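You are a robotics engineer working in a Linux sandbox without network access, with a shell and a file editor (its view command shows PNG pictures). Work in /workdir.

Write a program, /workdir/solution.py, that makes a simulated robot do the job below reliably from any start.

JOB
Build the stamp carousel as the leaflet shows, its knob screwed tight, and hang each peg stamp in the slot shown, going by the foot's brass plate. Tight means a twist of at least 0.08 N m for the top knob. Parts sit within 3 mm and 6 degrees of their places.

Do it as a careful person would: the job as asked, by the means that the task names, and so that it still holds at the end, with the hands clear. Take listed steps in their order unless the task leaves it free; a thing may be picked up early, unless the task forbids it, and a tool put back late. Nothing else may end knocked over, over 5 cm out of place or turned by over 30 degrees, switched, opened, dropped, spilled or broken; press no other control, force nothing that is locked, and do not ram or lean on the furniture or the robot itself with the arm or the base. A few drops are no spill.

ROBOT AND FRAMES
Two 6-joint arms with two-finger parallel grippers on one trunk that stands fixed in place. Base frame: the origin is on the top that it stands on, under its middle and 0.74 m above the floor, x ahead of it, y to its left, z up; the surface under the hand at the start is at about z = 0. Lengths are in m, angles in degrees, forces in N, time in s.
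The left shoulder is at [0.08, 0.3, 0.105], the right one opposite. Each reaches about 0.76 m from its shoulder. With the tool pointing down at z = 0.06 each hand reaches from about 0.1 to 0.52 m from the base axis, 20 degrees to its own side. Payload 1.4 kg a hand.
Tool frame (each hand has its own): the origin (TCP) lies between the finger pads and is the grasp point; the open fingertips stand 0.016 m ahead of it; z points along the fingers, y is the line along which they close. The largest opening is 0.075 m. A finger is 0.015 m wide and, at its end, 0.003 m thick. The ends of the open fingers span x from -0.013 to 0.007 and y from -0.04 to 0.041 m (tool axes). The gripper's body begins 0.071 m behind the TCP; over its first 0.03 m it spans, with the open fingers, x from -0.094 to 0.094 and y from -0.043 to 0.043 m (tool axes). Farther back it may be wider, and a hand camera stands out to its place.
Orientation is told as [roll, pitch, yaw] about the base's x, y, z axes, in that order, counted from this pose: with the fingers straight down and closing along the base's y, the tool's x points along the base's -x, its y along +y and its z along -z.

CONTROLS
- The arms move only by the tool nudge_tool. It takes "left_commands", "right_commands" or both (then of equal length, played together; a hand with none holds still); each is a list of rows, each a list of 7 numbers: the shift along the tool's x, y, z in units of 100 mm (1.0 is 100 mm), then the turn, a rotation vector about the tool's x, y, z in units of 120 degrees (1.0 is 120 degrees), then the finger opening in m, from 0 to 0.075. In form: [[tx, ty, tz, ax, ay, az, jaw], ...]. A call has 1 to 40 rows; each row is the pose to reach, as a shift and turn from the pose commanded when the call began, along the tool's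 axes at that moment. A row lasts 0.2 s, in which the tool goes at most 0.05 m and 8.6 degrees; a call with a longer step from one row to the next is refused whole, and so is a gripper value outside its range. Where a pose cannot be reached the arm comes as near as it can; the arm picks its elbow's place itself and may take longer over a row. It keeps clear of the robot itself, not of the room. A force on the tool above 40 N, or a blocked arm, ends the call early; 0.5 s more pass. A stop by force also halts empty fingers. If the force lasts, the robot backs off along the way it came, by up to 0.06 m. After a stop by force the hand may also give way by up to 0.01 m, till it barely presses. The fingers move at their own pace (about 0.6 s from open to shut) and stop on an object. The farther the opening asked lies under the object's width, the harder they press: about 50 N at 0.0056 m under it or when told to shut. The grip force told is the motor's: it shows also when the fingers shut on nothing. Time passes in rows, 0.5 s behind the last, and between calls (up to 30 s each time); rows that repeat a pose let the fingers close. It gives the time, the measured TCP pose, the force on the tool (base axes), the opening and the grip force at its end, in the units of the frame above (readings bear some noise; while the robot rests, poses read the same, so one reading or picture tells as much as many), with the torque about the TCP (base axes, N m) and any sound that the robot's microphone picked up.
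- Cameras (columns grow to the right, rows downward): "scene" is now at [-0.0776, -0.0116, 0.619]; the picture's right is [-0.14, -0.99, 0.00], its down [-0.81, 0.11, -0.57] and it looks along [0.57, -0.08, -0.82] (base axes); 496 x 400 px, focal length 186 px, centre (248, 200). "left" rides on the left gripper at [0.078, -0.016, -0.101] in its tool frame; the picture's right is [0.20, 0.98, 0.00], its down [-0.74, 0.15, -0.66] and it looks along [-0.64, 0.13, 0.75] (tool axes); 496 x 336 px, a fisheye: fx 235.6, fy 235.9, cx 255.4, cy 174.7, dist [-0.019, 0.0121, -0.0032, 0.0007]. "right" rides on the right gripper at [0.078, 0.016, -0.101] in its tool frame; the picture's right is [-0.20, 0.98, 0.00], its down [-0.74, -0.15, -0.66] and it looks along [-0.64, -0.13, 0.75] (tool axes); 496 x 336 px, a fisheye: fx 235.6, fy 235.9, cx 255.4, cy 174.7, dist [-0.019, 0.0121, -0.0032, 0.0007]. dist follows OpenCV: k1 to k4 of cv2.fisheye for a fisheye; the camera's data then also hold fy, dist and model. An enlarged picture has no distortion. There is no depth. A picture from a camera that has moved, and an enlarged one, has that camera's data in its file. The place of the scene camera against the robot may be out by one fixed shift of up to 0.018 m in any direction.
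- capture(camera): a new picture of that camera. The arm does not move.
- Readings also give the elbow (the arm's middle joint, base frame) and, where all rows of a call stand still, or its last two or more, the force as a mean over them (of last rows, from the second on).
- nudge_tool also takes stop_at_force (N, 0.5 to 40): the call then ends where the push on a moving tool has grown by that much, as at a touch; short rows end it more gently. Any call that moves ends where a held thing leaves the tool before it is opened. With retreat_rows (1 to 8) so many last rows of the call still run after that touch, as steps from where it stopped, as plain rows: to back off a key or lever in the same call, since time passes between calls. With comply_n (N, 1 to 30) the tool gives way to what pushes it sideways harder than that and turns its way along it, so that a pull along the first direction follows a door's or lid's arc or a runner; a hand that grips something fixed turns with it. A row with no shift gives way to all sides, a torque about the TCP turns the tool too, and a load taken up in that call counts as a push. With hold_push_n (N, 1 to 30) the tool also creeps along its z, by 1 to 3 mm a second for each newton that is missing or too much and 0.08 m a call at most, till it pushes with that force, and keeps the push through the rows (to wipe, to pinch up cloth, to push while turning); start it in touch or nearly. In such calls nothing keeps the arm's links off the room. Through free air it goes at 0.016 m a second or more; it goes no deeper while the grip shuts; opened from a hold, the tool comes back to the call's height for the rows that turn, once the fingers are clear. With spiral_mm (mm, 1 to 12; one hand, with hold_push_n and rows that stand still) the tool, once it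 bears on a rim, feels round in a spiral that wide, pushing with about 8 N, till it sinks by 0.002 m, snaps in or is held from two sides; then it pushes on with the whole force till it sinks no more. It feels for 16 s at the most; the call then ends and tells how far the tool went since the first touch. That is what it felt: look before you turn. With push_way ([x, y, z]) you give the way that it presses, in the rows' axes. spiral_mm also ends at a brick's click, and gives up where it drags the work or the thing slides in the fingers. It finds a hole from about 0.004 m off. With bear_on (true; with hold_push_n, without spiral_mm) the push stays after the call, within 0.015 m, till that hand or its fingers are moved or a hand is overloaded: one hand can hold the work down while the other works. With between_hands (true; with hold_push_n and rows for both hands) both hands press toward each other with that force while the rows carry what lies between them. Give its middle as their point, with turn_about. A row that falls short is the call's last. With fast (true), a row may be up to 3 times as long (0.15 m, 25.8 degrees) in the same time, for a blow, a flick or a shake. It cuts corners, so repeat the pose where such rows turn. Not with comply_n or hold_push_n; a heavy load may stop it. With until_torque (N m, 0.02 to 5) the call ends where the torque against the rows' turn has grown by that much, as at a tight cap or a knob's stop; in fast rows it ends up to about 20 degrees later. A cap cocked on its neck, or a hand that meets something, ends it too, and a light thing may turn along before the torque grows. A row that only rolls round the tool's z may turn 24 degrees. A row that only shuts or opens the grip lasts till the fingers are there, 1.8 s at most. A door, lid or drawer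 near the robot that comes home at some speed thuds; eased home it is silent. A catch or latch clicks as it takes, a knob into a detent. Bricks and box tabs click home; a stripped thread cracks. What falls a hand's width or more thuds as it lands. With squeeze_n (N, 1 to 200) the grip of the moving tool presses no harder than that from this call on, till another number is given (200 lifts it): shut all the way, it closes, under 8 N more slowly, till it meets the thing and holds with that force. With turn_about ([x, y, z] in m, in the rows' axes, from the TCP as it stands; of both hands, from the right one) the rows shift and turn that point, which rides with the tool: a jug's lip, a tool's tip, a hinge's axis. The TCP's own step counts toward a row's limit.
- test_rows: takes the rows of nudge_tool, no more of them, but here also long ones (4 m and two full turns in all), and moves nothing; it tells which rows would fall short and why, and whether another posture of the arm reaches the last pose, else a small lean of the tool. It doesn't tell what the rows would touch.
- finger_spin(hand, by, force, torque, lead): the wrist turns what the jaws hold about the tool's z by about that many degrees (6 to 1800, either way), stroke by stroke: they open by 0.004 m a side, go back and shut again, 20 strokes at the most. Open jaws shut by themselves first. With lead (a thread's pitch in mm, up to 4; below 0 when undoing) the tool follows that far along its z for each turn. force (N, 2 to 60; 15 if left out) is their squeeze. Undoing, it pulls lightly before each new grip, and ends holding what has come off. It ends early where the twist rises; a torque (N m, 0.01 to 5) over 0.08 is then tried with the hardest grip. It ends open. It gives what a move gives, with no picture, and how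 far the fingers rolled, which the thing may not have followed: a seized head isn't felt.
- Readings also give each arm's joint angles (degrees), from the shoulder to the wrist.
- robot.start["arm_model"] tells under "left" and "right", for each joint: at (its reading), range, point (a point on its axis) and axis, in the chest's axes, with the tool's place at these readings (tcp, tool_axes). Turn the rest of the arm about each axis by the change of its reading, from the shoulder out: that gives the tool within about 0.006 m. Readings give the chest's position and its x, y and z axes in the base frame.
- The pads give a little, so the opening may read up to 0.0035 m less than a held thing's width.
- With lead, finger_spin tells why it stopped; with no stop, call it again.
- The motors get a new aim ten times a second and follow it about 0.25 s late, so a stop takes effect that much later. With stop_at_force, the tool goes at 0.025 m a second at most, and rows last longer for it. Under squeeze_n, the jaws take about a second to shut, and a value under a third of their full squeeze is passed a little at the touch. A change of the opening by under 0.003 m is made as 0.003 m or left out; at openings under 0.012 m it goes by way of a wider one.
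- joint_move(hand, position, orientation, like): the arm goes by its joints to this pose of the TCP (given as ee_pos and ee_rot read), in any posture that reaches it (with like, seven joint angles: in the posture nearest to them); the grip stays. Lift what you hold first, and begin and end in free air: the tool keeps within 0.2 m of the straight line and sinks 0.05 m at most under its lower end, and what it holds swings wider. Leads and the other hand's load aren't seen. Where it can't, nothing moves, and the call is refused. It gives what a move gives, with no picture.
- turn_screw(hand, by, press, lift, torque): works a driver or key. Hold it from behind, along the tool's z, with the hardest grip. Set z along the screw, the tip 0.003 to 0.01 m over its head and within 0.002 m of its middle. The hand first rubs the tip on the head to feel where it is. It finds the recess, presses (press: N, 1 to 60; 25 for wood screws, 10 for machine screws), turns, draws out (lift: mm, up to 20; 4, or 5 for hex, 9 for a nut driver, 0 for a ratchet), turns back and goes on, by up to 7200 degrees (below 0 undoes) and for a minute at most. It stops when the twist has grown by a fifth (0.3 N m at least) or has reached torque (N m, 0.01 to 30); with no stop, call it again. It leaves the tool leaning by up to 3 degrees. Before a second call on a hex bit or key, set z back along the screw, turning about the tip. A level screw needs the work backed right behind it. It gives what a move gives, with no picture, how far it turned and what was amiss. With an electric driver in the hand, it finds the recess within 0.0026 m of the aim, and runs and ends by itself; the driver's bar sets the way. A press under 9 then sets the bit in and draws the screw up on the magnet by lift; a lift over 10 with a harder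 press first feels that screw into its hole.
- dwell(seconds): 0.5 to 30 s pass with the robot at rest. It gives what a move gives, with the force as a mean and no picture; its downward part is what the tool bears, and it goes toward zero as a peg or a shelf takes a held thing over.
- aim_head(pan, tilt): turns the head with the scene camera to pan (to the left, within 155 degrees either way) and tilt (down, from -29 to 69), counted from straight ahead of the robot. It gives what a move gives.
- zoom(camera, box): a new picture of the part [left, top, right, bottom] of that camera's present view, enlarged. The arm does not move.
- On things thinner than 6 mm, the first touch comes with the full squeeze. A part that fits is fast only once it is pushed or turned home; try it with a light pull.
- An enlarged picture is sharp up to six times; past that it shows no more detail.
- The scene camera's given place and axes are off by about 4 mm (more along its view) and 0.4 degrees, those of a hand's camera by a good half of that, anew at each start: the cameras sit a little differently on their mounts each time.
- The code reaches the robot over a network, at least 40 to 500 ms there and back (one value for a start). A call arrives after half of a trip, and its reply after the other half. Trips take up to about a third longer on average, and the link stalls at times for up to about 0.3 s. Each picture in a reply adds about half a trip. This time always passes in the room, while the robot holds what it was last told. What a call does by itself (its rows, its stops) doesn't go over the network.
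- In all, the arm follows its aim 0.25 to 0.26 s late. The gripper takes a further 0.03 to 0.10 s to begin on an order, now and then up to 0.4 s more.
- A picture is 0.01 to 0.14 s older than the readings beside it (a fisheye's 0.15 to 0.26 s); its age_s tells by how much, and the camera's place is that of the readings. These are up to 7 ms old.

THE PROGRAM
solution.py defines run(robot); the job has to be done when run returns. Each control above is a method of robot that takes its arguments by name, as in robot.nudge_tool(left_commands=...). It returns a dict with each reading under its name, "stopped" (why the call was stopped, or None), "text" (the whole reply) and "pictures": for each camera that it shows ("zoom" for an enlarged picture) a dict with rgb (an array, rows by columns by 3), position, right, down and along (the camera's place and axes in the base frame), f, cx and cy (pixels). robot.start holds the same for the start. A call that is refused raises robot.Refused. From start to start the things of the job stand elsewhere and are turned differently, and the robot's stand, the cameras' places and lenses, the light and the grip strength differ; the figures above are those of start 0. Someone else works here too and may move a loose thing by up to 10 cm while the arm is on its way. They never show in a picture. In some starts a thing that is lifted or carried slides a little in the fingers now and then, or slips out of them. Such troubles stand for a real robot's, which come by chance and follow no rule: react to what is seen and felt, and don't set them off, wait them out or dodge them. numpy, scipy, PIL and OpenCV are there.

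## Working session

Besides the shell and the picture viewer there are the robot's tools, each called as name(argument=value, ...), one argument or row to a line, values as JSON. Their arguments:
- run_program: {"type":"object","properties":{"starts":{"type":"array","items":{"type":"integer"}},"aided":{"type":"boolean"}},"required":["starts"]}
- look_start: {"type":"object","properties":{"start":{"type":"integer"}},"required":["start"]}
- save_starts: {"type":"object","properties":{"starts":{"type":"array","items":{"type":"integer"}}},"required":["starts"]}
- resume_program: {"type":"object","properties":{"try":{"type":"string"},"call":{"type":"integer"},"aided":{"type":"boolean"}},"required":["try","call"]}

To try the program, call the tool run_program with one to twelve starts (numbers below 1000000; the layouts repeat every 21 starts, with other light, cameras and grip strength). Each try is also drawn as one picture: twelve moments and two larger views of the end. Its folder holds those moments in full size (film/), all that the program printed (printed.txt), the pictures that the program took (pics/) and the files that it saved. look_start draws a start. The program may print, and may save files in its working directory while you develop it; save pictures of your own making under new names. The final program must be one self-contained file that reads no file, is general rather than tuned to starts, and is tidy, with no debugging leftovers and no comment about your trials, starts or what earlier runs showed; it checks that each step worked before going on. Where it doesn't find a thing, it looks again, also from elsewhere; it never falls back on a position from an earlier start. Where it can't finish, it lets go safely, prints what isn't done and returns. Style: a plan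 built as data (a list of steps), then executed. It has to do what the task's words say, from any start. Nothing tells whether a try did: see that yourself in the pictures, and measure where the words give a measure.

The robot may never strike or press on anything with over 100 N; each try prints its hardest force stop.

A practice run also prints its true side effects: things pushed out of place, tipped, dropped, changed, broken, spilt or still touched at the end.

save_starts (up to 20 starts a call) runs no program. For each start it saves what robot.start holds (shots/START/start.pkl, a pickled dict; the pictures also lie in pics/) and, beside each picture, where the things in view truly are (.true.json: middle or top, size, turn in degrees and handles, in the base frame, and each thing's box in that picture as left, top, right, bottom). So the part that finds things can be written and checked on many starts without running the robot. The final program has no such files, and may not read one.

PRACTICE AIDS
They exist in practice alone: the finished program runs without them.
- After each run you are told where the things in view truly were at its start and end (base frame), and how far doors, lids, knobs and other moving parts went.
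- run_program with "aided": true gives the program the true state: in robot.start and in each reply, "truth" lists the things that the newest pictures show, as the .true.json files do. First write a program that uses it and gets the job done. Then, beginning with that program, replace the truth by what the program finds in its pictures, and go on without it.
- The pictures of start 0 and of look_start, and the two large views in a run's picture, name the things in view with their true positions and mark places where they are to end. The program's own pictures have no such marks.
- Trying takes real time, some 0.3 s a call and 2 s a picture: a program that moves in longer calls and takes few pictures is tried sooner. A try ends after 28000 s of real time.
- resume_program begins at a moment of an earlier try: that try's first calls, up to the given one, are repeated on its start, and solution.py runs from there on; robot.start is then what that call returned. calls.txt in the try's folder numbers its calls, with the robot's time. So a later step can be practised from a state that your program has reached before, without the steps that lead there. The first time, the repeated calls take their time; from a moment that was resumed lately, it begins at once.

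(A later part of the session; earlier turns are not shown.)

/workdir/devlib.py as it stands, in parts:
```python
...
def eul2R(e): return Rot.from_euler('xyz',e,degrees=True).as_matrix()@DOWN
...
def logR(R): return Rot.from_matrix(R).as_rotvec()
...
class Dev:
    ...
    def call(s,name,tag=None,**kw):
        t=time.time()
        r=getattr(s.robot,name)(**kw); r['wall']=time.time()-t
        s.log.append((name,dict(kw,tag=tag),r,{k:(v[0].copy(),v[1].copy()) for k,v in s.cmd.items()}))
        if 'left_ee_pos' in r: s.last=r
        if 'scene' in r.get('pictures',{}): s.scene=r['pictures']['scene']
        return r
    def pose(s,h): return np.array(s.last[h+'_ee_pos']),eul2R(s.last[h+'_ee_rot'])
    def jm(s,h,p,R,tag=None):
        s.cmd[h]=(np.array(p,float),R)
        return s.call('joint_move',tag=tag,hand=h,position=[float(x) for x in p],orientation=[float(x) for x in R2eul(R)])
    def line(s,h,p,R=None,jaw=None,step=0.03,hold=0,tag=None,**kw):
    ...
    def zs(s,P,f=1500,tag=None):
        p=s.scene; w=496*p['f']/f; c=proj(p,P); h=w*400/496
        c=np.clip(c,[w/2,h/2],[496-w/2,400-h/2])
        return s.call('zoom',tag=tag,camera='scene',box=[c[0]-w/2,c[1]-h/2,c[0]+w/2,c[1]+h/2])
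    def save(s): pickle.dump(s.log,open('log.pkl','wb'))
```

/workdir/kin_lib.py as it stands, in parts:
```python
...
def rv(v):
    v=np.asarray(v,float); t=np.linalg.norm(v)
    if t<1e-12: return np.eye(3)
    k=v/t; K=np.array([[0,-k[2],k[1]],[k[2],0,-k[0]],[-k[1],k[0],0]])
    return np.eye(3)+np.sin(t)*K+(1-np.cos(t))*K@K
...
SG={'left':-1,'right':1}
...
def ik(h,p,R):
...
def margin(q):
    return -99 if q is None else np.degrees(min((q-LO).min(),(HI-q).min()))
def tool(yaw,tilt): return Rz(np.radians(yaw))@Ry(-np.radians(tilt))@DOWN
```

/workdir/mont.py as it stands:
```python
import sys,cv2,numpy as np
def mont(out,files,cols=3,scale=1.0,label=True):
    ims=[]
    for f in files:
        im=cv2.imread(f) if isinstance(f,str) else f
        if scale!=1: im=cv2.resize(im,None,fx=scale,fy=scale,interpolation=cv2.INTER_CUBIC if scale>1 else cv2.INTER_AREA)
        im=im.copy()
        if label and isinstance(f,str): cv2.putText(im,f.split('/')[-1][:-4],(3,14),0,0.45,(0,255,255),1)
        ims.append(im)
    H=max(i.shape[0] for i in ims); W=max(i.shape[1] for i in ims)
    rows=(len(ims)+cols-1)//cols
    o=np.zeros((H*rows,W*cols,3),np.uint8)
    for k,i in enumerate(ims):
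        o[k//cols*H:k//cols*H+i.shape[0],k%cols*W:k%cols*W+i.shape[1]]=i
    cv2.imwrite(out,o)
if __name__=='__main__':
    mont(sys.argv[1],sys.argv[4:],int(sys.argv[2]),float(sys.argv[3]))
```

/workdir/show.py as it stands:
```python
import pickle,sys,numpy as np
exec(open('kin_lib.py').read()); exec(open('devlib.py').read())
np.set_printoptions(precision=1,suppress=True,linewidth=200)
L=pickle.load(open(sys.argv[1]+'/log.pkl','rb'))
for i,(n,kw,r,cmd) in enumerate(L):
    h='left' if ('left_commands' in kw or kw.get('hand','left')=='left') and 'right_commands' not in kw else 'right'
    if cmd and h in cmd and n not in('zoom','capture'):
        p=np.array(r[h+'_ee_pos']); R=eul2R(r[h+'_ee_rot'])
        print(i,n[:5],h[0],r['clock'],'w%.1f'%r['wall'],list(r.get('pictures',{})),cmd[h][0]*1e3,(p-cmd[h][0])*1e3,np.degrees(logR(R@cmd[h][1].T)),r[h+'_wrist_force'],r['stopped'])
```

View /workdir/pics/a.png

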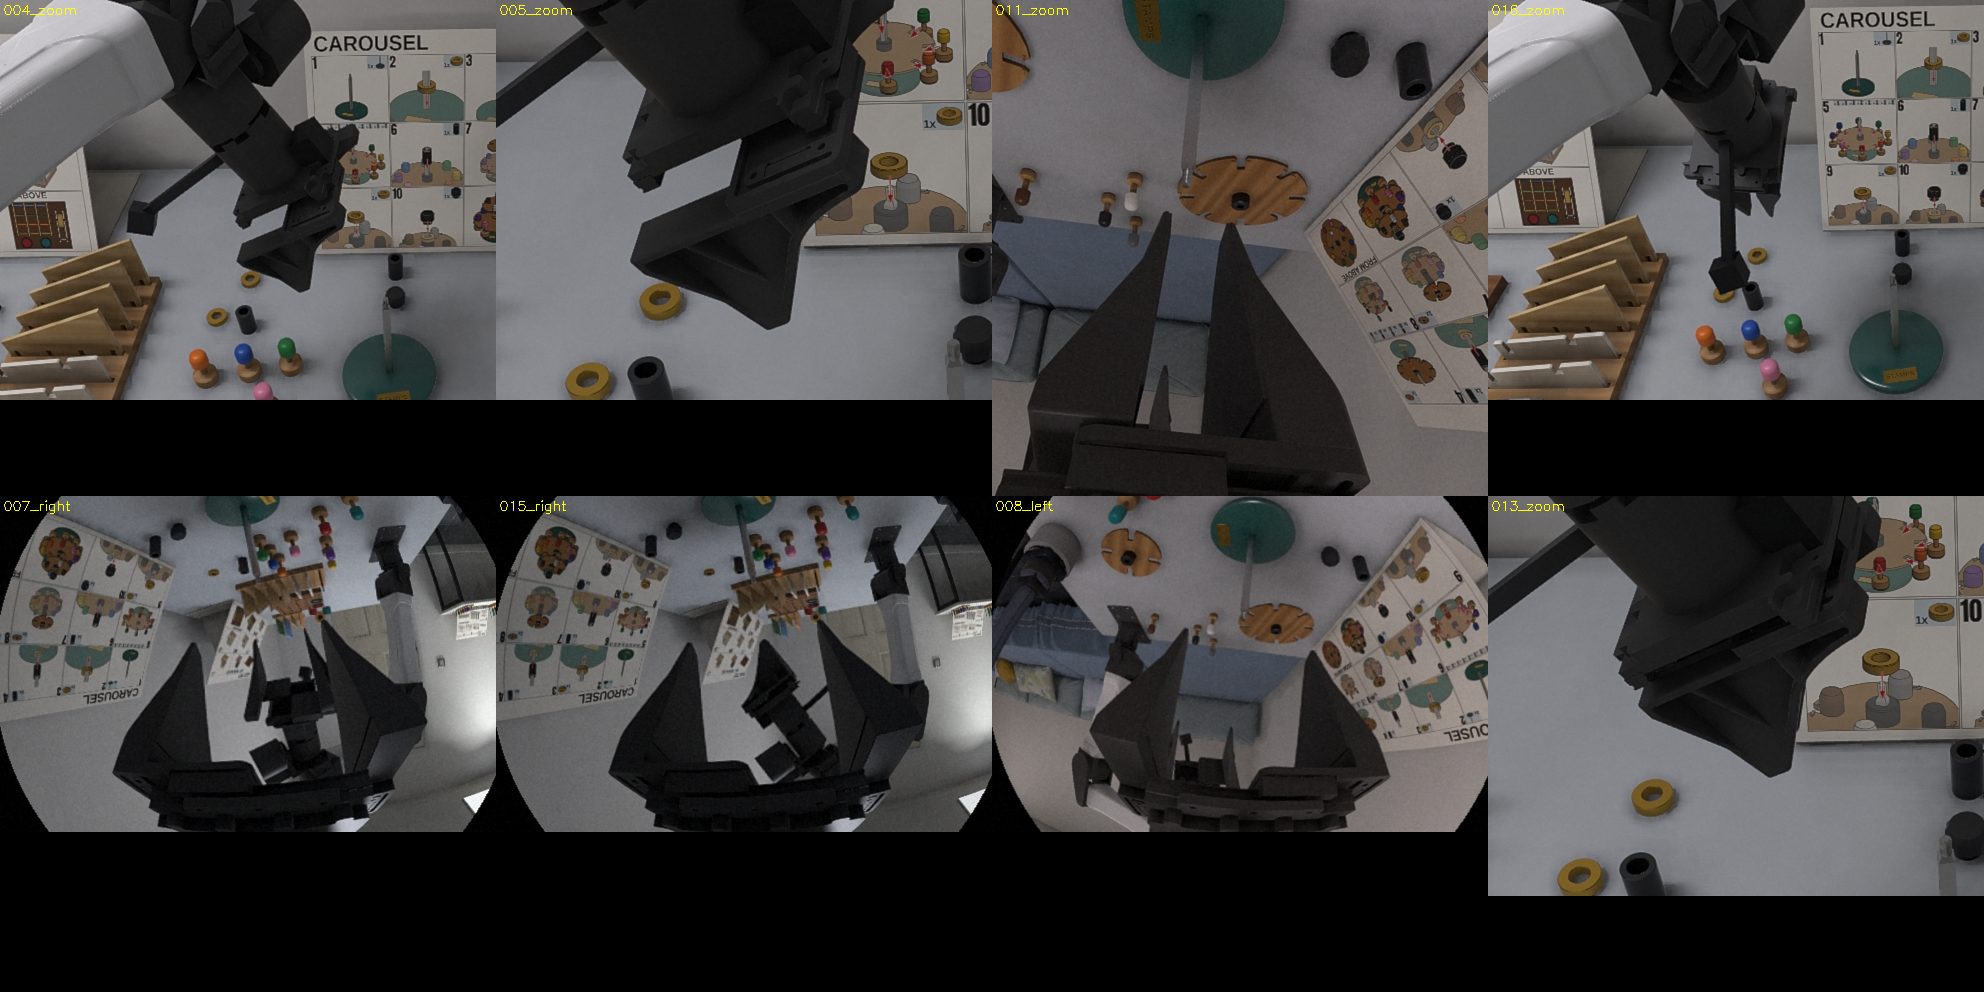

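```bash
cd /workdir && cat >> devlib.py <<'E'
CAM={'left':(np.array([0.078,-0.016,-0.101]),np.array([[0.20,0.98,0],[-0.74,0.15,-0.66],[-0.64,0.13,0.75]]).T),'right':(np.array([0.078,0.016,-0.101]),np.array([[-0.20,0.98,0],[-0.74,-0.15,-0.66],[-0.64,-0.13,0.75]]).T)}
def zh(s,h,P,w=83,tag=None):
    p,R=s.pose(h); c=p+R@CAM[h][0]; v=(R@CAM[h][1]).T@(np.array(P)-c)
    th=np.arctan2(np.hypot(v[0],v[1]),v[2]); u=np.array([255.4,174.7])+235.6*th*v[:2]/np.hypot(v[0],v[1])
    u=np.clip(u,[w/2,w/2],[496-w/2,336-w/2])
    return s.call('zoom',tag=tag,camera=h,box=[u[0]-w/2,u[1]-w/2,u[0]+w/2,u[1]+w/2])
Dev.zh=zh
E
cat > exp2.py <<'E'
def run(robot):
    d=Dev(robot)
    try:
        d.call('aim_head',pan=0,tilt=55); d.call('capture',camera='scene')
        d.jm('right',[0.31,-0.04,0.17],tool(50,40))
        d.zh('right',[0.331,0.022,0.138],60)
        d.zh('right',[0.331,0.022,0.07],260)
        d.jm('right',[0.27,-0.08,0.09],tool(50,40))
        d.zh('right',[0.331,0.022,0.01],170)
        d.jm('right',[0.42,-0.06,0.09],tool(60,40))
        d.zh('right',[0.445,0.005,0.01],60)
        d.zh('right',[0.491,0.016,0.02],60)
        d.jm('right',[0.38,-0.15,0.10],tool(-30,35))
        d.zh('right',[0.418,-0.216,0.01],83)
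        d.zh('right',[0.35,-0.19,0.0],83)
        d.jm('right',[0.29,-0.12,0.09],tool(-60,35))
        d.zh('right',[0.281,-0.207,0.024],100)
        d.jm('right',[0.46,-0.216,0.11],tool(0,5))
        d.zh('right',[0.418,-0.216,0.0],260)
        d.jm('right',[0.17,-0.02,0.11],tool(45,-15))
        d.zh('right',[0.14,-0.038,0.0],200)
        d.jm('right',[0.3,-0.25,0.15],tool(0,20))
        d.jm('left',[0.2,0.13,0.09],tool(-90,40))
        d.zh('left',[0.167,0.071,0.027],90)
        d.jm('left',[0.48,0.22,0.09],tool(-10,20))
        d.zh('left',[0.482,0.215,0.004],60)
    finally: d.save()
E
cat kin_lib.py devlib.py exp2.py > solution.py
```

```text
(no output)
```

run_program(
  starts=[1],
)

```text
start 1: the program crashed; ended at 10 s after 18 calls; force stops 0; side effects: none; picture: runs/006_start1/film.png
truly, at the start (base frame, m): carousel foot middle [0.331, 0.022, 0.073], turned -82.0 degrees; brass collar middle [0.482, 0.215, 0.004], turned -162.0 degrees; spindle sleeve middle [0.403, 0.204, 0.018], turned -167.0 degrees; large slotted wheel middle [0.418, -0.216, 0.009], turned -98.0 degrees; spindle sleeve middle [0.491, 0.016, 0.018], turned 146.0 degrees; small slotted wheel middle [0.14, -0.038, 0.009], turned -107.0 degrees; brass collar middle [0.418, 0.247, 0.004], turned -168.0 degrees; large red peg stamp middle [0.221, 0.101, 0.027], turned -159.0 degrees; large orange peg stamp middle [0.328, 0.24, 0.027], turned -179.0 degrees; large yellow peg stamp middle [0.214, 0.264, 0.027], turned 170.0 degrees; large green peg stamp middle [0.343, 0.141, 0.027], turned -176.0 degrees; large teal peg stamp middle [0.167, 0.071, 0.027], turned 167.0 degrees; large blue peg stamp middle [0.336, 0.189, 0.027], turned 169.0 degrees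; large purple peg stamp middle [0.216, 0.208, 0.027], turned 150.0 degrees; large pink peg stamp middle [0.284, 0.158, 0.027], turned 171.0 degrees; small white peg stamp middle [0.281, -0.207, 0.024], turned 171.0 degrees
truly, at the end (base frame, m): carousel foot middle [0.331, 0.022, 0.073], turned -82.0 degrees; brass collar middle [0.482, 0.215, 0.004], turned -162.0 degrees; spindle sleeve middle [0.403, 0.204, 0.018], turned -167.0 degrees; large slotted wheel middle [0.418, -0.216, 0.009], turned -98.0 degrees; spindle sleeve middle [0.491, 0.016, 0.018], turned 146.0 degrees; small slotted wheel middle [0.14, -0.038, 0.009], turned -107.0 degrees; brass collar middle [0.418, 0.247, 0.004], turned -168.0 degrees; large red peg stamp middle [0.221, 0.101, 0.027], turned -159.0 degrees; large orange peg stamp middle [0.328, 0.24, 0.027], turned -179.0 degrees; large yellow peg stamp middle [0.214, 0.264, 0.027], turned 170.0 degrees; large green peg stamp middle [0.343, 0.141, 0.027], turned -176.0 degrees; large teal peg stamp middle [0.167, 0.071, 0.027], turned 167.0 degrees; large blue peg stamp middle [0.336, 0.189, 0.027], turned 169.0 degrees; large purple peg stamp middle [0.216, 0.208, 0.027], turned 150.0 degrees; large pink peg stamp middle [0.284, 0.158, 0.027], turned 171.0 degrees; small white peg stamp middle [0.281, -0.207, 0.024], turned 171.0 degrees
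Traceback (most recent call last):
  File "solution.py", line 99, in run
    d.jm('right',[0.17,-0.02,0.11],tool(45,-15))
    ~~~~^^^^^^^^^^^^^^^^^^^^^^^^^^^^^^^^^^^^^^^^
  File "solution.py", line 58, in jm
    return s.call('joint_move',tag=tag,hand=h,position=[float(x) for x in p],orientation=[float(x) for x in R2eul(R)])
           ~~~~~~^^^^^^^^^^^^^^^^^^^^^^^^^^^^^^^^^^^^^^^^^^^^^^^^^^^^^^^^^^^^^^^^^^^^^^^^^^^^^^^^^^^^^^^^^^^^^^^^^^^^^
  File "solution.py", line 50, in call
    r=getattr(s.robot,name)(**kw); r['wall']=time.time()-t
Refused: it found no way there; nothing moved
```

```bash
cd /workdir && P=runs/006_start1/pics; python3 mont.py pics/a.png 4 1.0 $P/*zoom.png; python3 show.py runs/006_start1; grep -o '"f": [0-9.]*' $P/*zoom.json
```

```text
3 joint r 2.6 w0.9 [] [310. -40. 170.] [ 0.6  0.6 -0.2] [-0.1  0.2 -0.1] [1.2, 0.8, 1.2] None
6 joint r 4.0 w0.7 [] [270. -80.  90.] [ 0.   0.1 -0.1] [-0.1  0.2  0. ] [-0.1, 0.9, 0.7] None
8 joint r 5.3 w0.7 [] [420. -60.  90.] [ 0.4 -0.4  0.6] [ 0.1 -0.1 -0.4] [-1.8, -1.0, -1.4] None
11 joint r 6.9 w0.8 [] [ 380. -150.  100.] [ 0.5 -0.1 -0.5] [-0.1  0.2  0.2] [-0.3, -1.9, -0.4] None
14 joint r 8.4 w0.8 [] [ 290. -120.   90.] [-0.9 -0.4  0.4] [-0.   0.3 -0.1] [-1.6, -0.2, 0.6] None
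16 joint r 9.9 w0.9 [] [ 460. -216.  110.] [ 1.   0.  -0.1] [ 0.1 -0.2 -0.2] [-2.4, -0.9, -0.7] None
runs/006_start1/pics/004_zoom.json:"f": 1820.0
runs/006_start1/pics/005_zoom.json:"f": 302.9
runs/006_start1/pics/007_zoom.json:"f": 545.9
runs/006_start1/pics/009_zoom.json:"f": 1641.7
runs/006_start1/pics/010_zoom.json:"f": 1790.6
runs/006_start1/pics/013_zoom.json:"f": 1170.2
runs/006_start1/pics/014_zoom.json:"f": 798.7
runs/006_start1/pics/016_zoom.json:"f": 1024.4
runs/006_start1/pics/018_zoom.json:"f": 306.1
```

View /workdir/pics/a.png

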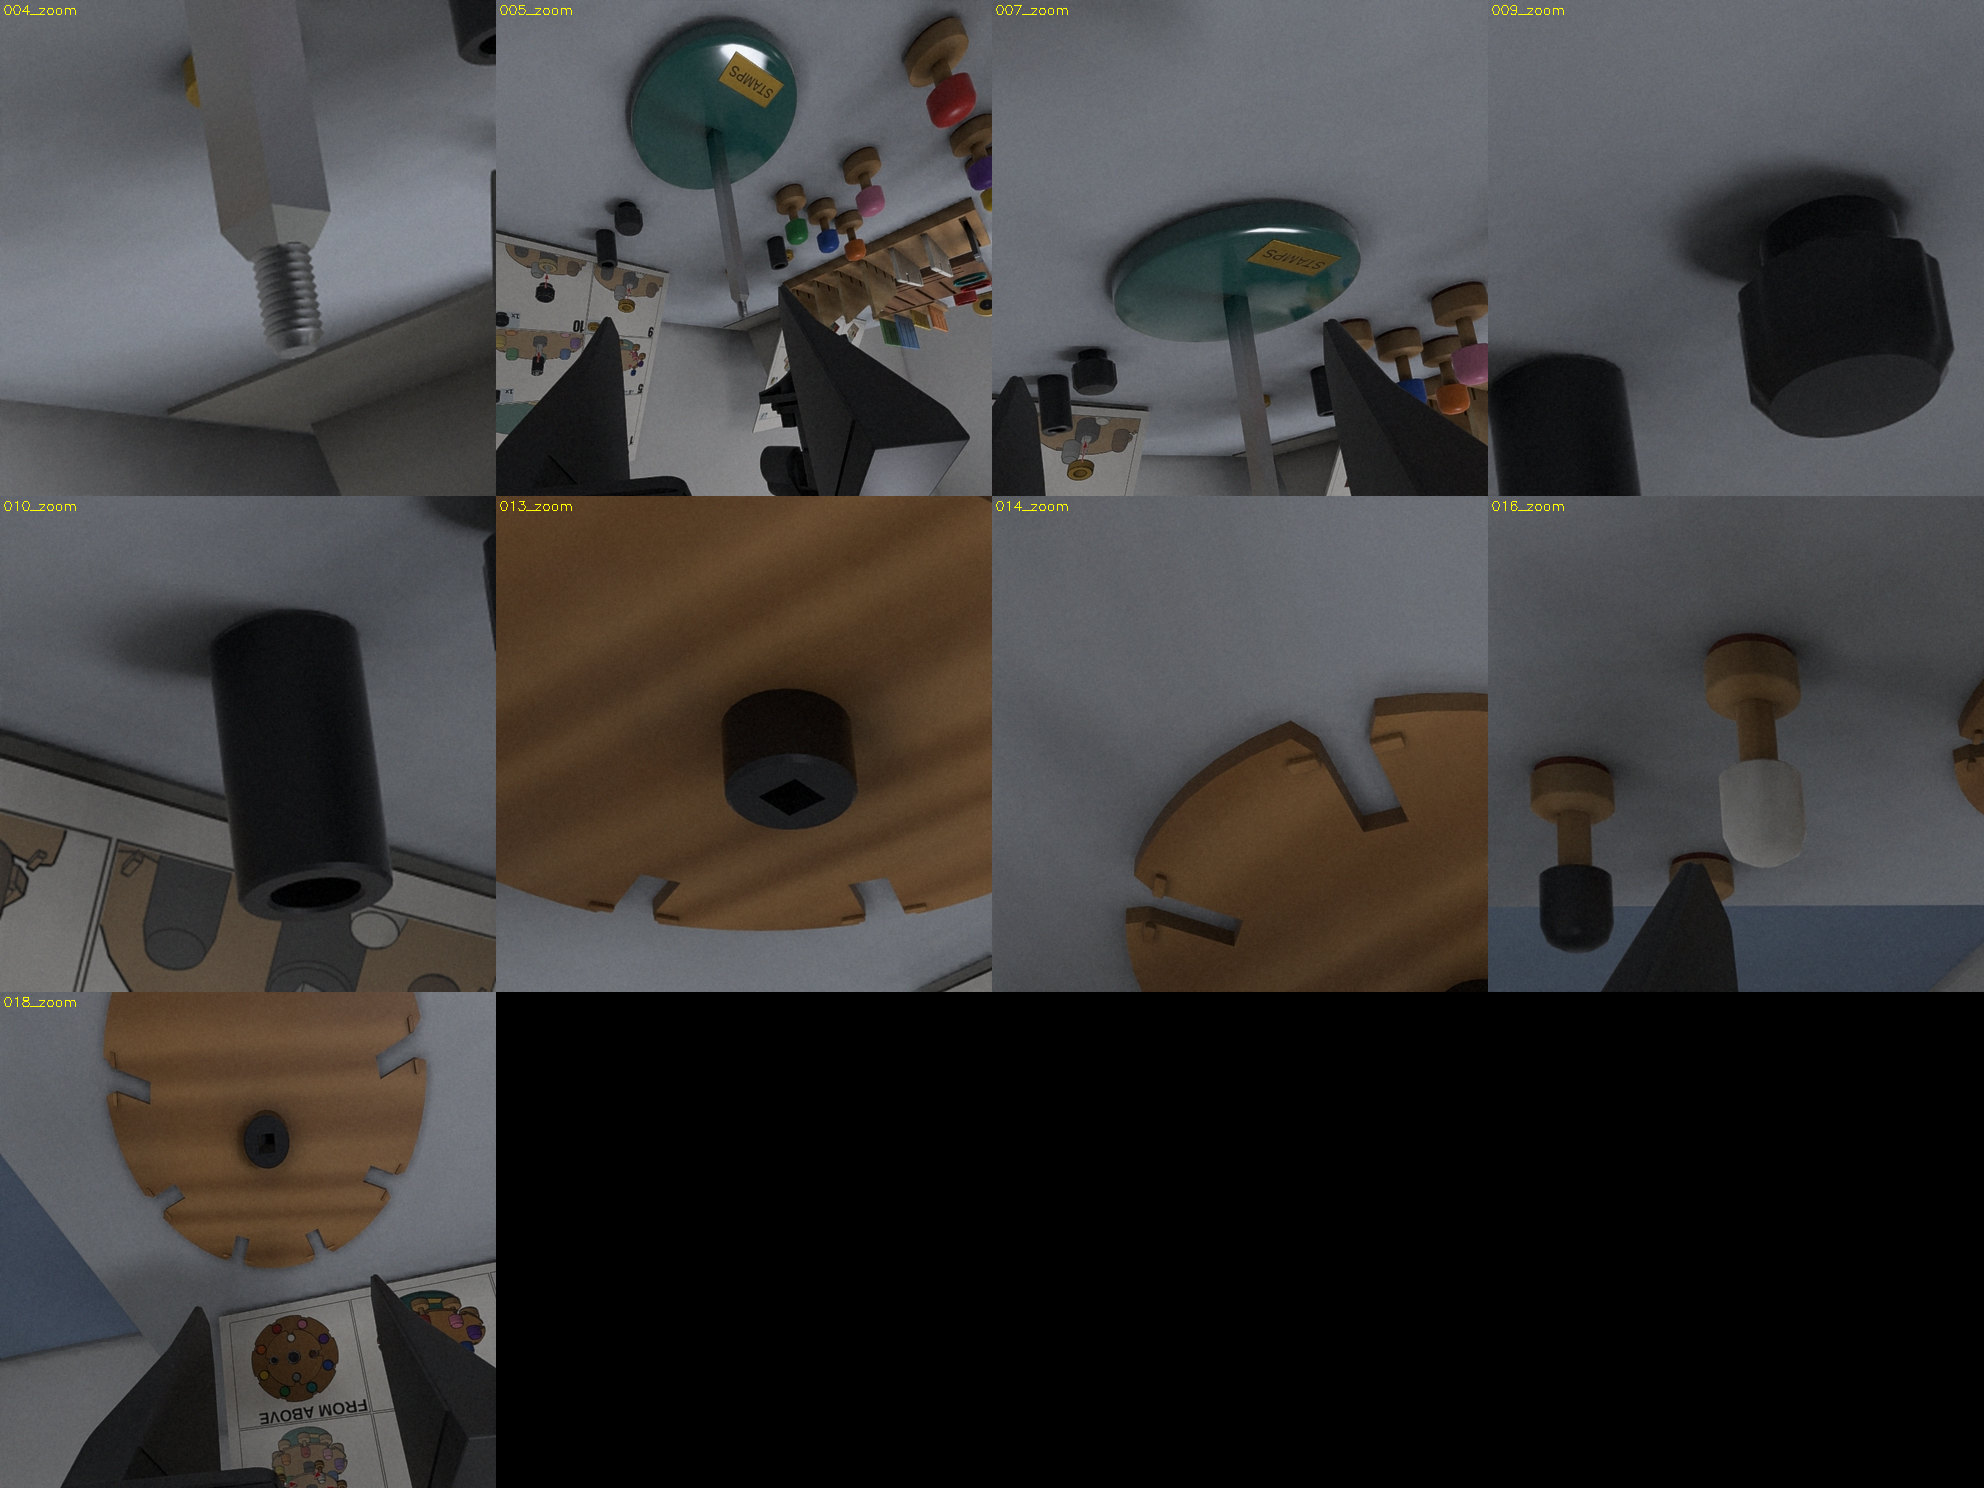

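```bash
cd /workdir
cat > exp3.py <<'E'
def run(robot):
    d=Dev(robot)
    rng=np.random.default_rng(1)
    try:
        d.call('aim_head',pan=0,tilt=55); d.call('capture',camera='scene')
        for h in SG: d.cmd[h]=d.pose(h)
        park={'left':([0.22,0.36,0.25],tool(10,35)),'right':([0.22,-0.36,0.25],tool(-10,35))}
        for h in SG: d.line(h,d.cmd[h][0]+[0,0,0.08],tool(0,30)); d.line(h,*park[h])
        d.call('capture',camera='scene')
        for x in (0.2,0.42):
            for y in (0.2,0,-0.2): d.zs([x,y,0.02],1100,tag='map')
        for h in SG:
            s=-SG[h]; n=0
            while n<26:
                p=np.array([rng.uniform(0.2,0.46),s*rng.uniform(-0.05,0.25),rng.choice([0.10,0.14,0.19])])
                az=np.degrees(np.arctan2(p[1]-0.3*s,p[0]-0.06))
                yaw=az+rng.uniform(-60,60); tilt=rng.uniform(10,35)
                R=tool(yaw,tilt); top=np.array([p[0],p[1],0.2])
                if margin(ik(h,p,R))<8 or margin(ik(h,top,R))<4: continue
                cam=p+R@CAM[h][0]
                if p[2]<0.18 and min(np.linalg.norm(q[:2]-[0.335,0.025]) for q in (p,cam,(p+cam)/2))<0.10: continue
                if h=='left' and p[2]<0.18 and cam[1]>0.29: continue
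                if np.linalg.norm(cam[:2]-[0,0])<0.14: continue
                p0,R0=d.cmd[h]
                w=logR(R0.T@R)
                if min(margin(ik(h,np.array([p0[0],p0[1],0.2])*(1-t)+top*t,R0@rv(w*t))) for t in np.linspace(0,1,12))<2: continue
                if p0[2]<0.18: d.line(h,[p0[0],p0[1],0.2])
                d.line(h,top,R); d.line(h,p,hold=2,tag='pose'); n+=1
                d.call('capture',camera=h,tag='cal')
                if n in (5,15):
                    for ax in range(3):
                        for st in (3,3,-3,-3,-3,3):
                            p=p.copy(); p[ax]+=st*1e-3
                            d.line(h,p,hold=2,tag='step'); d.call('capture',camera=h,tag='cal')
            p0,R0=d.cmd[h]; d.line(h,[p0[0],p0[1],0.22],tool(np.degrees(np.arctan2(p0[1]-0.3*s,p0[0]-0.06)),35)); d.line(h,*park[h])
    finally: d.save()
E
cat kin_lib.py devlib.py exp3.py > solution.py
```

```text
(no output)
```

run_program(
  starts=[1,2],
)

```text
start 1: the program ran to its end; ended at 346 s after 348 calls; force stops 0; side effects: none; picture: runs/007_start1/film.png
truly, at the start (base frame, m): carousel foot middle [0.331, 0.022, 0.073], turned -82.0 degrees; brass collar middle [0.482, 0.215, 0.004], turned -162.0 degrees; spindle sleeve middle [0.403, 0.204, 0.018], turned -167.0 degrees; large slotted wheel middle [0.418, -0.216, 0.009], turned -98.0 degrees; spindle sleeve middle [0.491, 0.016, 0.018], turned 146.0 degrees; small slotted wheel middle [0.14, -0.038, 0.009], turned -107.0 degrees; brass collar middle [0.418, 0.247, 0.004], turned -168.0 degrees; large red peg stamp middle [0.221, 0.101, 0.027], turned -159.0 degrees; large orange peg stamp middle [0.328, 0.24, 0.027], turned -179.0 degrees; large yellow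 peg stamp middle [0.214, 0.264, 0.027], turned 170.0 degrees; large green peg stamp middle [0.343, 0.141, 0.027], turned -176.0 degrees; large teal peg stamp middle [0.167, 0.071, 0.027], turned 167.0 degrees; large blue peg stamp middle [0.336, 0.189, 0.027], turned 169.0 degrees; large purple peg stamp middle [0.216, 0.208, 0.027], turned 150.0 degrees; large pink peg stamp middle [0.284, 0.158, 0.027], turned 171.0 degrees; small white peg stamp middle [0.281, -0.207, 0.024], turned 171.0 degrees
truly, at the end (base frame, m): carousel foot middle [0.331, 0.022, 0.073], turned -82.0 degrees; brass collar middle [0.482, 0.215, 0.004], turned -162.0 degrees; spindle sleeve middle [0.403, 0.204, 0.018], turned -167.0 degrees; large slotted wheel middle [0.418, -0.216, 0.009], turned -98.0 degrees; spindle sleeve middle [0.491, 0.016, 0.018], turned 146.0 degrees; small slotted wheel middle [0.14, -0.038, 0.009], turned -107.0 degrees; brass collar middle [0.418, 0.247, 0.004], turned -168.0 degrees; large red peg stamp middle [0.221, 0.101, 0.027], turned -159.0 degrees; large orange peg stamp middle [0.328, 0.24, 0.027], turned -179.0 degrees; large yellow peg stamp middle [0.214, 0.264, 0.027], turned 170.0 degrees; large green peg stamp middle [0.343, 0.141, 0.027], turned -176.0 degrees; large teal peg stamp middle [0.167, 0.071, 0.027], turned 167.0 degrees; large blue peg stamp middle [0.336, 0.189, 0.027], turned 169.0 degrees; large purple peg stamp middle [0.216, 0.208, 0.027], turned 150.0 degrees; large pink peg stamp middle [0.284, 0.158, 0.027], turned 171.0 degrees; small white peg stamp middle [0.281, -0.207, 0.024], turned 171.0 degrees

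start 2: the program ran to its end; ended at 325 s after 348 calls; force stops 0; side effects: none; picture: runs/007_start2/film.png
truly, at the start (base frame, m): carousel foot middle [0.349, 0.012, 0.073], turned -84.0 degrees; brass collar middle [0.488, 0.283, 0.004], turned 179.0 degrees; spindle sleeve middle [0.485, 0.1, 0.018], turned 168.0 degrees; large slotted wheel middle [0.405, -0.22, 0.009], turned -91.0 degrees; spindle sleeve middle [0.441, 0.042, 0.018], turned -170.0 degrees; small slotted wheel middle [0.144, -0.004, 0.009], turned -114.0 degrees; brass collar middle [0.407, 0.212, 0.004], turned 171.0 degrees; large red peg stamp middle [0.223, 0.12, 0.027], turned -170.0 degrees; large orange peg stamp middle [0.378, 0.269, 0.027], turned 166.0 degrees; large yellow peg stamp middle [0.261, 0.288, 0.027], turned 149.0 degrees; large green peg stamp middle [0.329, 0.134, 0.027], turned -163.0 degrees; large teal peg stamp middle [0.278, 0.166, 0.027], turned -177.0 degrees; large blue peg stamp middle [0.319, 0.225, 0.027], turned 157.0 degrees; large purple peg stamp middle [0.159, 0.129, 0.027], turned -149.0 degrees; large pink peg stamp middle [0.319, 0.304, 0.027], turned 176.0 degrees; small white peg stamp middle [0.271, -0.231, 0.024], turned 159.0 degrees
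truly, at the end (base frame, m): carousel foot middle [0.349, 0.012, 0.073], turned -84.0 degrees; brass collar middle [0.488, 0.283, 0.004], turned 179.0 degrees; spindle sleeve middle [0.485, 0.1, 0.018], turned 168.0 degrees; large slotted wheel middle [0.405, -0.22, 0.009], turned -91.0 degrees; spindle sleeve middle [0.441, 0.042, 0.018], turned -170.0 degrees; small slotted wheel middle [0.144, -0.004, 0.009], turned -114.0 degrees; brass collar middle [0.407, 0.212, 0.004], turned 171.0 degrees; large red peg stamp middle [0.223, 0.12, 0.027], turned -170.0 degrees; large orange peg stamp middle [0.378, 0.269, 0.027], turned 166.0 degrees; large yellow peg stamp middle [0.261, 0.288, 0.027], turned 149.0 degrees; large green peg stamp middle [0.329, 0.134, 0.027], turned -163.0 degrees; large teal peg stamp middle [0.278, 0.166, 0.027], turned -177.0 degrees; large blue peg stamp middle [0.366, 0.196, 0.027], turned 176.0 degrees; large purple peg stamp middle [0.159, 0.129, 0.027], turned -149.0 degrees; large pink peg stamp middle [0.319, 0.304, 0.027], turned 176.0 degrees; small white peg stamp middle [0.271, -0.231, 0.024], turned 159.0 degrees
```

```bash
cd /workdir; ls runs; P=runs/007_start1/pics; python3 mont.py pics/a.png 4 0.8 $(ls $P/*left.png | sed -n '2,6p;26,28p') $(ls $P/*right.png | sed -n '2,5p')
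```

```text
002_start1
003_start1
004_start0
004_start2
004_start3
004_start4
004_start5
004_start6
005_start1
006_start1
007_start1
007_start2
```

View /workdir/pics/a.png

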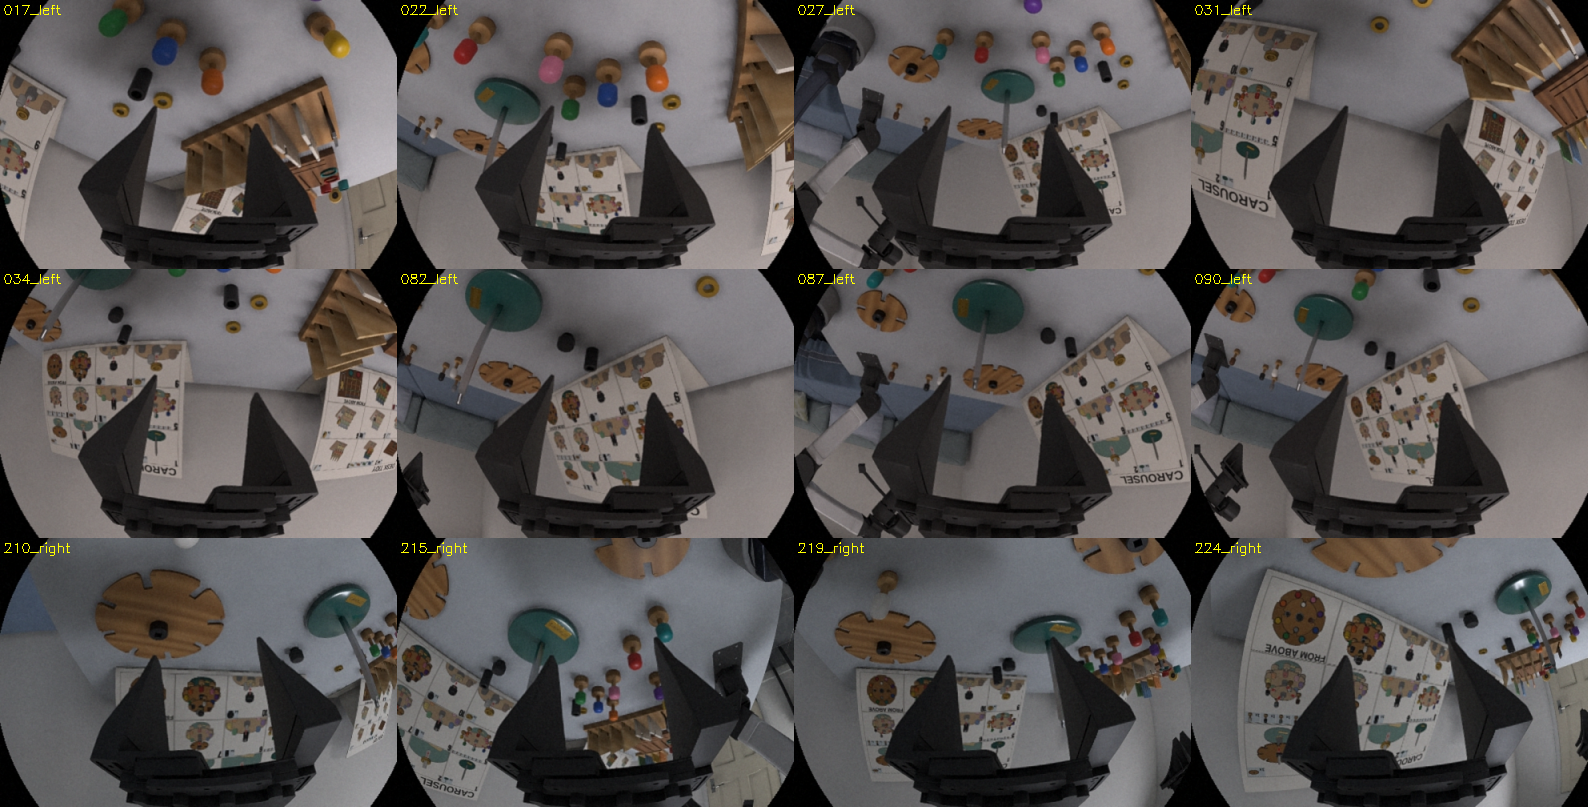

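```bash
cd /workdir && cat > exp4.py <<'E'
def run(robot):
    d=Dev(robot)
    try:
        d.call('aim_head',pan=0,tilt=40); d.call('capture',camera='scene')
        for h in SG: d.cmd[h]=d.pose(h)
        d.line('left',[0.36,0.25,0.25],tool(-20,40))
        for jaw in (0.075,0.05,0.026,0.0):
            for h in SG:
                d.line(h,d.cmd[h][0],jaw=jaw,hold=4)
                d.call('capture',camera=h,tag='jaw')
                d.call('zoom',camera=h,box=[130,60,406,336],tag='jaw')
        p=np.array([0.30,0.0,0.33]); y=d.scene['position']-p-[0,0.05,0]; y/=np.linalg.norm(y)
        z=np.array([0,-1.,0]); z-=y*(z@y); z/=np.linalg.norm(z)
        R=np.c_[np.cross(-y,z),-y,z]
        d.line('left',p,R,jaw=0.0,hold=3); d.zs(p+[0,0.07,0],800,tag='side')
        d.line('left',p,R,jaw=0.075,hold=3); d.zs(p+[0,0.07,0],800,tag='side')
        d.zs(p+[0,0.12,0],450,tag='side')
        R=np.c_[-y,np.cross(z,-y),z]
        d.line('left',p,R,hold=3); d.zs(p+[0,0.07,0],800,tag='back')
        d.line('left',p,R,jaw=0.02,hold=3); d.zs(p+[0,0.07,0],800,tag='back')
        d.line('left',[0.2,0.13,0.2],tool(-90,40),jaw=0.075)
        d.line('left',[0.19,0.12,0.10],tool(-90,35),hold=2)
        d.zh('left',[0.167,0.071,0.027],110)
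        d.line('left',[0.19,0.12,0.2])
        d.line('left',[0.15,-0.0,0.15],tool(-100,0),hold=2)
        d.zh('left',[0.14,-0.038,0.0],170)
        d.line('left',[0.2,0.13,0.2],tool(-60,30))
        d.line('left',[0.47,0.22,0.2],tool(-10,30))
        d.line('left',[0.48,0.22,0.08],tool(-10,20),hold=2)
        d.zh('left',[0.482,0.215,0.004],70)
    finally: d.save()
E
cat kin_lib.py devlib.py exp4.py > solution.py
```

```text
(no output)
```

run_program(
  starts=[1],
)

```text
start 1: the program ran to its end; ended at 47 s after 46 calls; force stops 0; side effects: none; picture: runs/008_start1/film.png
truly, at the start (base frame, m): carousel foot middle [0.331, 0.022, 0.073], turned -82.0 degrees; brass collar middle [0.482, 0.215, 0.004], turned -162.0 degrees; spindle sleeve middle [0.403, 0.204, 0.018], turned -167.0 degrees; large slotted wheel middle [0.418, -0.216, 0.009], turned -98.0 degrees; spindle sleeve middle [0.491, 0.016, 0.018], turned 146.0 degrees; small slotted wheel middle [0.14, -0.038, 0.009], turned -107.0 degrees; brass collar middle [0.418, 0.247, 0.004], turned -168.0 degrees; large red peg stamp middle [0.221, 0.101, 0.027], turned -159.0 degrees; large orange peg stamp middle [0.328, 0.24, 0.027], turned -179.0 degrees; large yellow peg stamp middle [0.214, 0.264, 0.027], turned 170.0 degrees; large green peg stamp middle [0.343, 0.141, 0.027], turned -176.0 degrees; large teal peg stamp middle [0.167, 0.071, 0.027], turned 167.0 degrees; large blue peg stamp middle [0.336, 0.189, 0.027], turned 169.0 degrees; large purple peg stamp middle [0.216, 0.208, 0.027], turned 150.0 degrees; large pink peg stamp middle [0.284, 0.158, 0.027], turned 171.0 degrees; small white peg stamp middle [0.281, -0.207, 0.024], turned 171.0 degrees
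truly, at the end (base frame, m): carousel foot middle [0.331, 0.022, 0.073], turned -82.0 degrees; brass collar middle [0.482, 0.215, 0.004], turned -162.0 degrees; spindle sleeve middle [0.403, 0.204, 0.018], turned -167.0 degrees; large slotted wheel middle [0.418, -0.216, 0.009], turned -98.0 degrees; spindle sleeve middle [0.491, 0.016, 0.018], turned 146.0 degrees; small slotted wheel middle [0.14, -0.038, 0.009], turned -107.0 degrees; brass collar middle [0.418, 0.247, 0.004], turned -168.0 degrees; large red peg stamp middle [0.221, 0.101, 0.027], turned -159.0 degrees; large orange peg stamp middle [0.328, 0.24, 0.027], turned -179.0 degrees; large yellow peg stamp middle [0.214, 0.264, 0.027], turned 170.0 degrees; large green peg stamp middle [0.343, 0.141, 0.027], turned -176.0 degrees; large teal peg stamp middle [0.167, 0.071, 0.027], turned 167.0 degrees; large blue peg stamp middle [0.336, 0.189, 0.027], turned 169.0 degrees; large purple peg stamp middle [0.216, 0.208, 0.027], turned 150.0 degrees; large pink peg stamp middle [0.284, 0.158, 0.027], turned 171.0 degrees; small white peg stamp middle [0.281, -0.207, 0.024], turned 171.0 degrees
```

```bash
cd /workdir && python3 show.py runs/008_start1 | tail -12; cat > g.py <<'E'
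import pickle,sys,numpy as np,cv2
exec(open('kin_lib.py').read()); exec(open('devlib.py').read())
from mont import mont
L=pickle.load(open('runs/008_start1/log.pkl','rb'))
ims=[]
for n,kw,r,cmd in L:
    if 'left_ee_pos' in r: p=np.array(r['left_ee_pos']); R=eul2R(r['left_ee_rot'])
    if kw.get('tag') in('side','back'):
        pic=r['pictures']['zoom']
        if pic['f']<600: a,b=np.meshgrid(np.arange(-330,30,0.5),np.arange(-130,130,0.5))
        else: a,b=np.meshgrid(np.arange(-190,30,0.3),np.arange(-110,110,0.3))
        e=R[:,0] if kw['tag']=='side' else R[:,1]
        P=p+a[...,None]*1e-3*R[:,2]+b[...,None]*1e-3*e-pic['position']
        z=P@pic['along']; u=pic['cx']+pic['f']*(P@pic['right'])/z-.5; v=pic['cy']+pic['f']*(P@pic['down'])/z-.5
        im=cv2.remap(pic['rgb'][:,:,::-1],u.astype('f4'),v.astype('f4'),cv2.INTER_CUBIC)
        im=(255*(im/255.)**0.55).astype('u1').copy()
        st=a[0,1]-a[0,0]
        for x in range(-320,30,20):
            i=int((x-a[0,0])/st)
            if i>0: im[::4,i]=(0,0,255); cv2.putText(im,str(x),(i,12),0,0.35,(0,255,255))
        for y in range(-100,110,20):
            i=int((y-b[0,0])/st); im[i,::4]=(0,0,255); cv2.putText(im,str(y),(0,i),0,0.35,(0,255,255))
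        ims.append(im)
mont('pics/a.png',[ims[0],ims[2],ims[3],ims[4]],2)
E
python3 g.py
```

```text
25 nudge r 19.6 w1.0 [] [ 398.8 -297.6  130.8] [0.1 0.3 0.1] [ 0.  -0.   0.1] [-0.7, 0.2, 0.7] None
28 nudge l 23.3 w2.0 [] [300.   0. 330.] [-0.1  0.9  1. ] [0.  0.  0.2] [0.8, -0.1, 0.6] None
30 nudge l 25.2 w1.0 [] [300.   0. 330.] [-0.1  0.7 -0.1] [0.1 0.1 0. ] [0.9, -0.3, 0.4] None
33 nudge l 29.4 w2.2 [] [300.   0. 330.] [-0.9  0.7 -0.7] [0.1 0.4 0. ] [-0.1, 0.1, 0.4] None
35 nudge l 31.3 w1.0 [] [300.   0. 330.] [-0.5  0.7  0.4] [ 0.   0.2 -0. ] [-0.2, 0.2, -0.5] None
37 nudge l 34.2 w1.7 [] [200. 130. 200.] [ 0.7 -0.4 -0.4] [-0.2 -0.2 -0. ] [-1.0, -0.5, 0.8] None
38 nudge l 36.0 w1.1 [] [190. 120. 100.] [-0.9 -0.7 -0.1] [0.  0.  0.1] [0.5, 0.1, 0.4] None
40 nudge l 37.6 w0.9 [] [190. 120. 200.] [ 1.4 -1.1 -0.5] [0.  0.  0.1] [-0.8, -0.4, -1.5] None
41 nudge l 39.8 w1.3 [] [150.  -0. 150.] [ 0.5 -0.6 -0.1] [-0.4  0.3 -0.3] [-1.5, 1.2, -1.2] None
43 nudge l 42.2 w1.4 [] [200. 130. 200.] [ 0.3 -1.1 -1.2] [ 0.2 -0.1 -0.2] [-1.2, 0.0, 0.2] None
44 nudge l 44.9 w1.6 [] [470. 220. 200.] [ 0.6 -1.7  1.4] [ 0.  -0.4 -0.2] [-2.5, 0.2, -0.6] None
45 nudge l 46.9 w1.3 [] [480. 220.  80.] [-1.8 -2.7 -1.5] [-0.  -0.1 -0.2] [-0.4, 0.4, -0.3] None
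```

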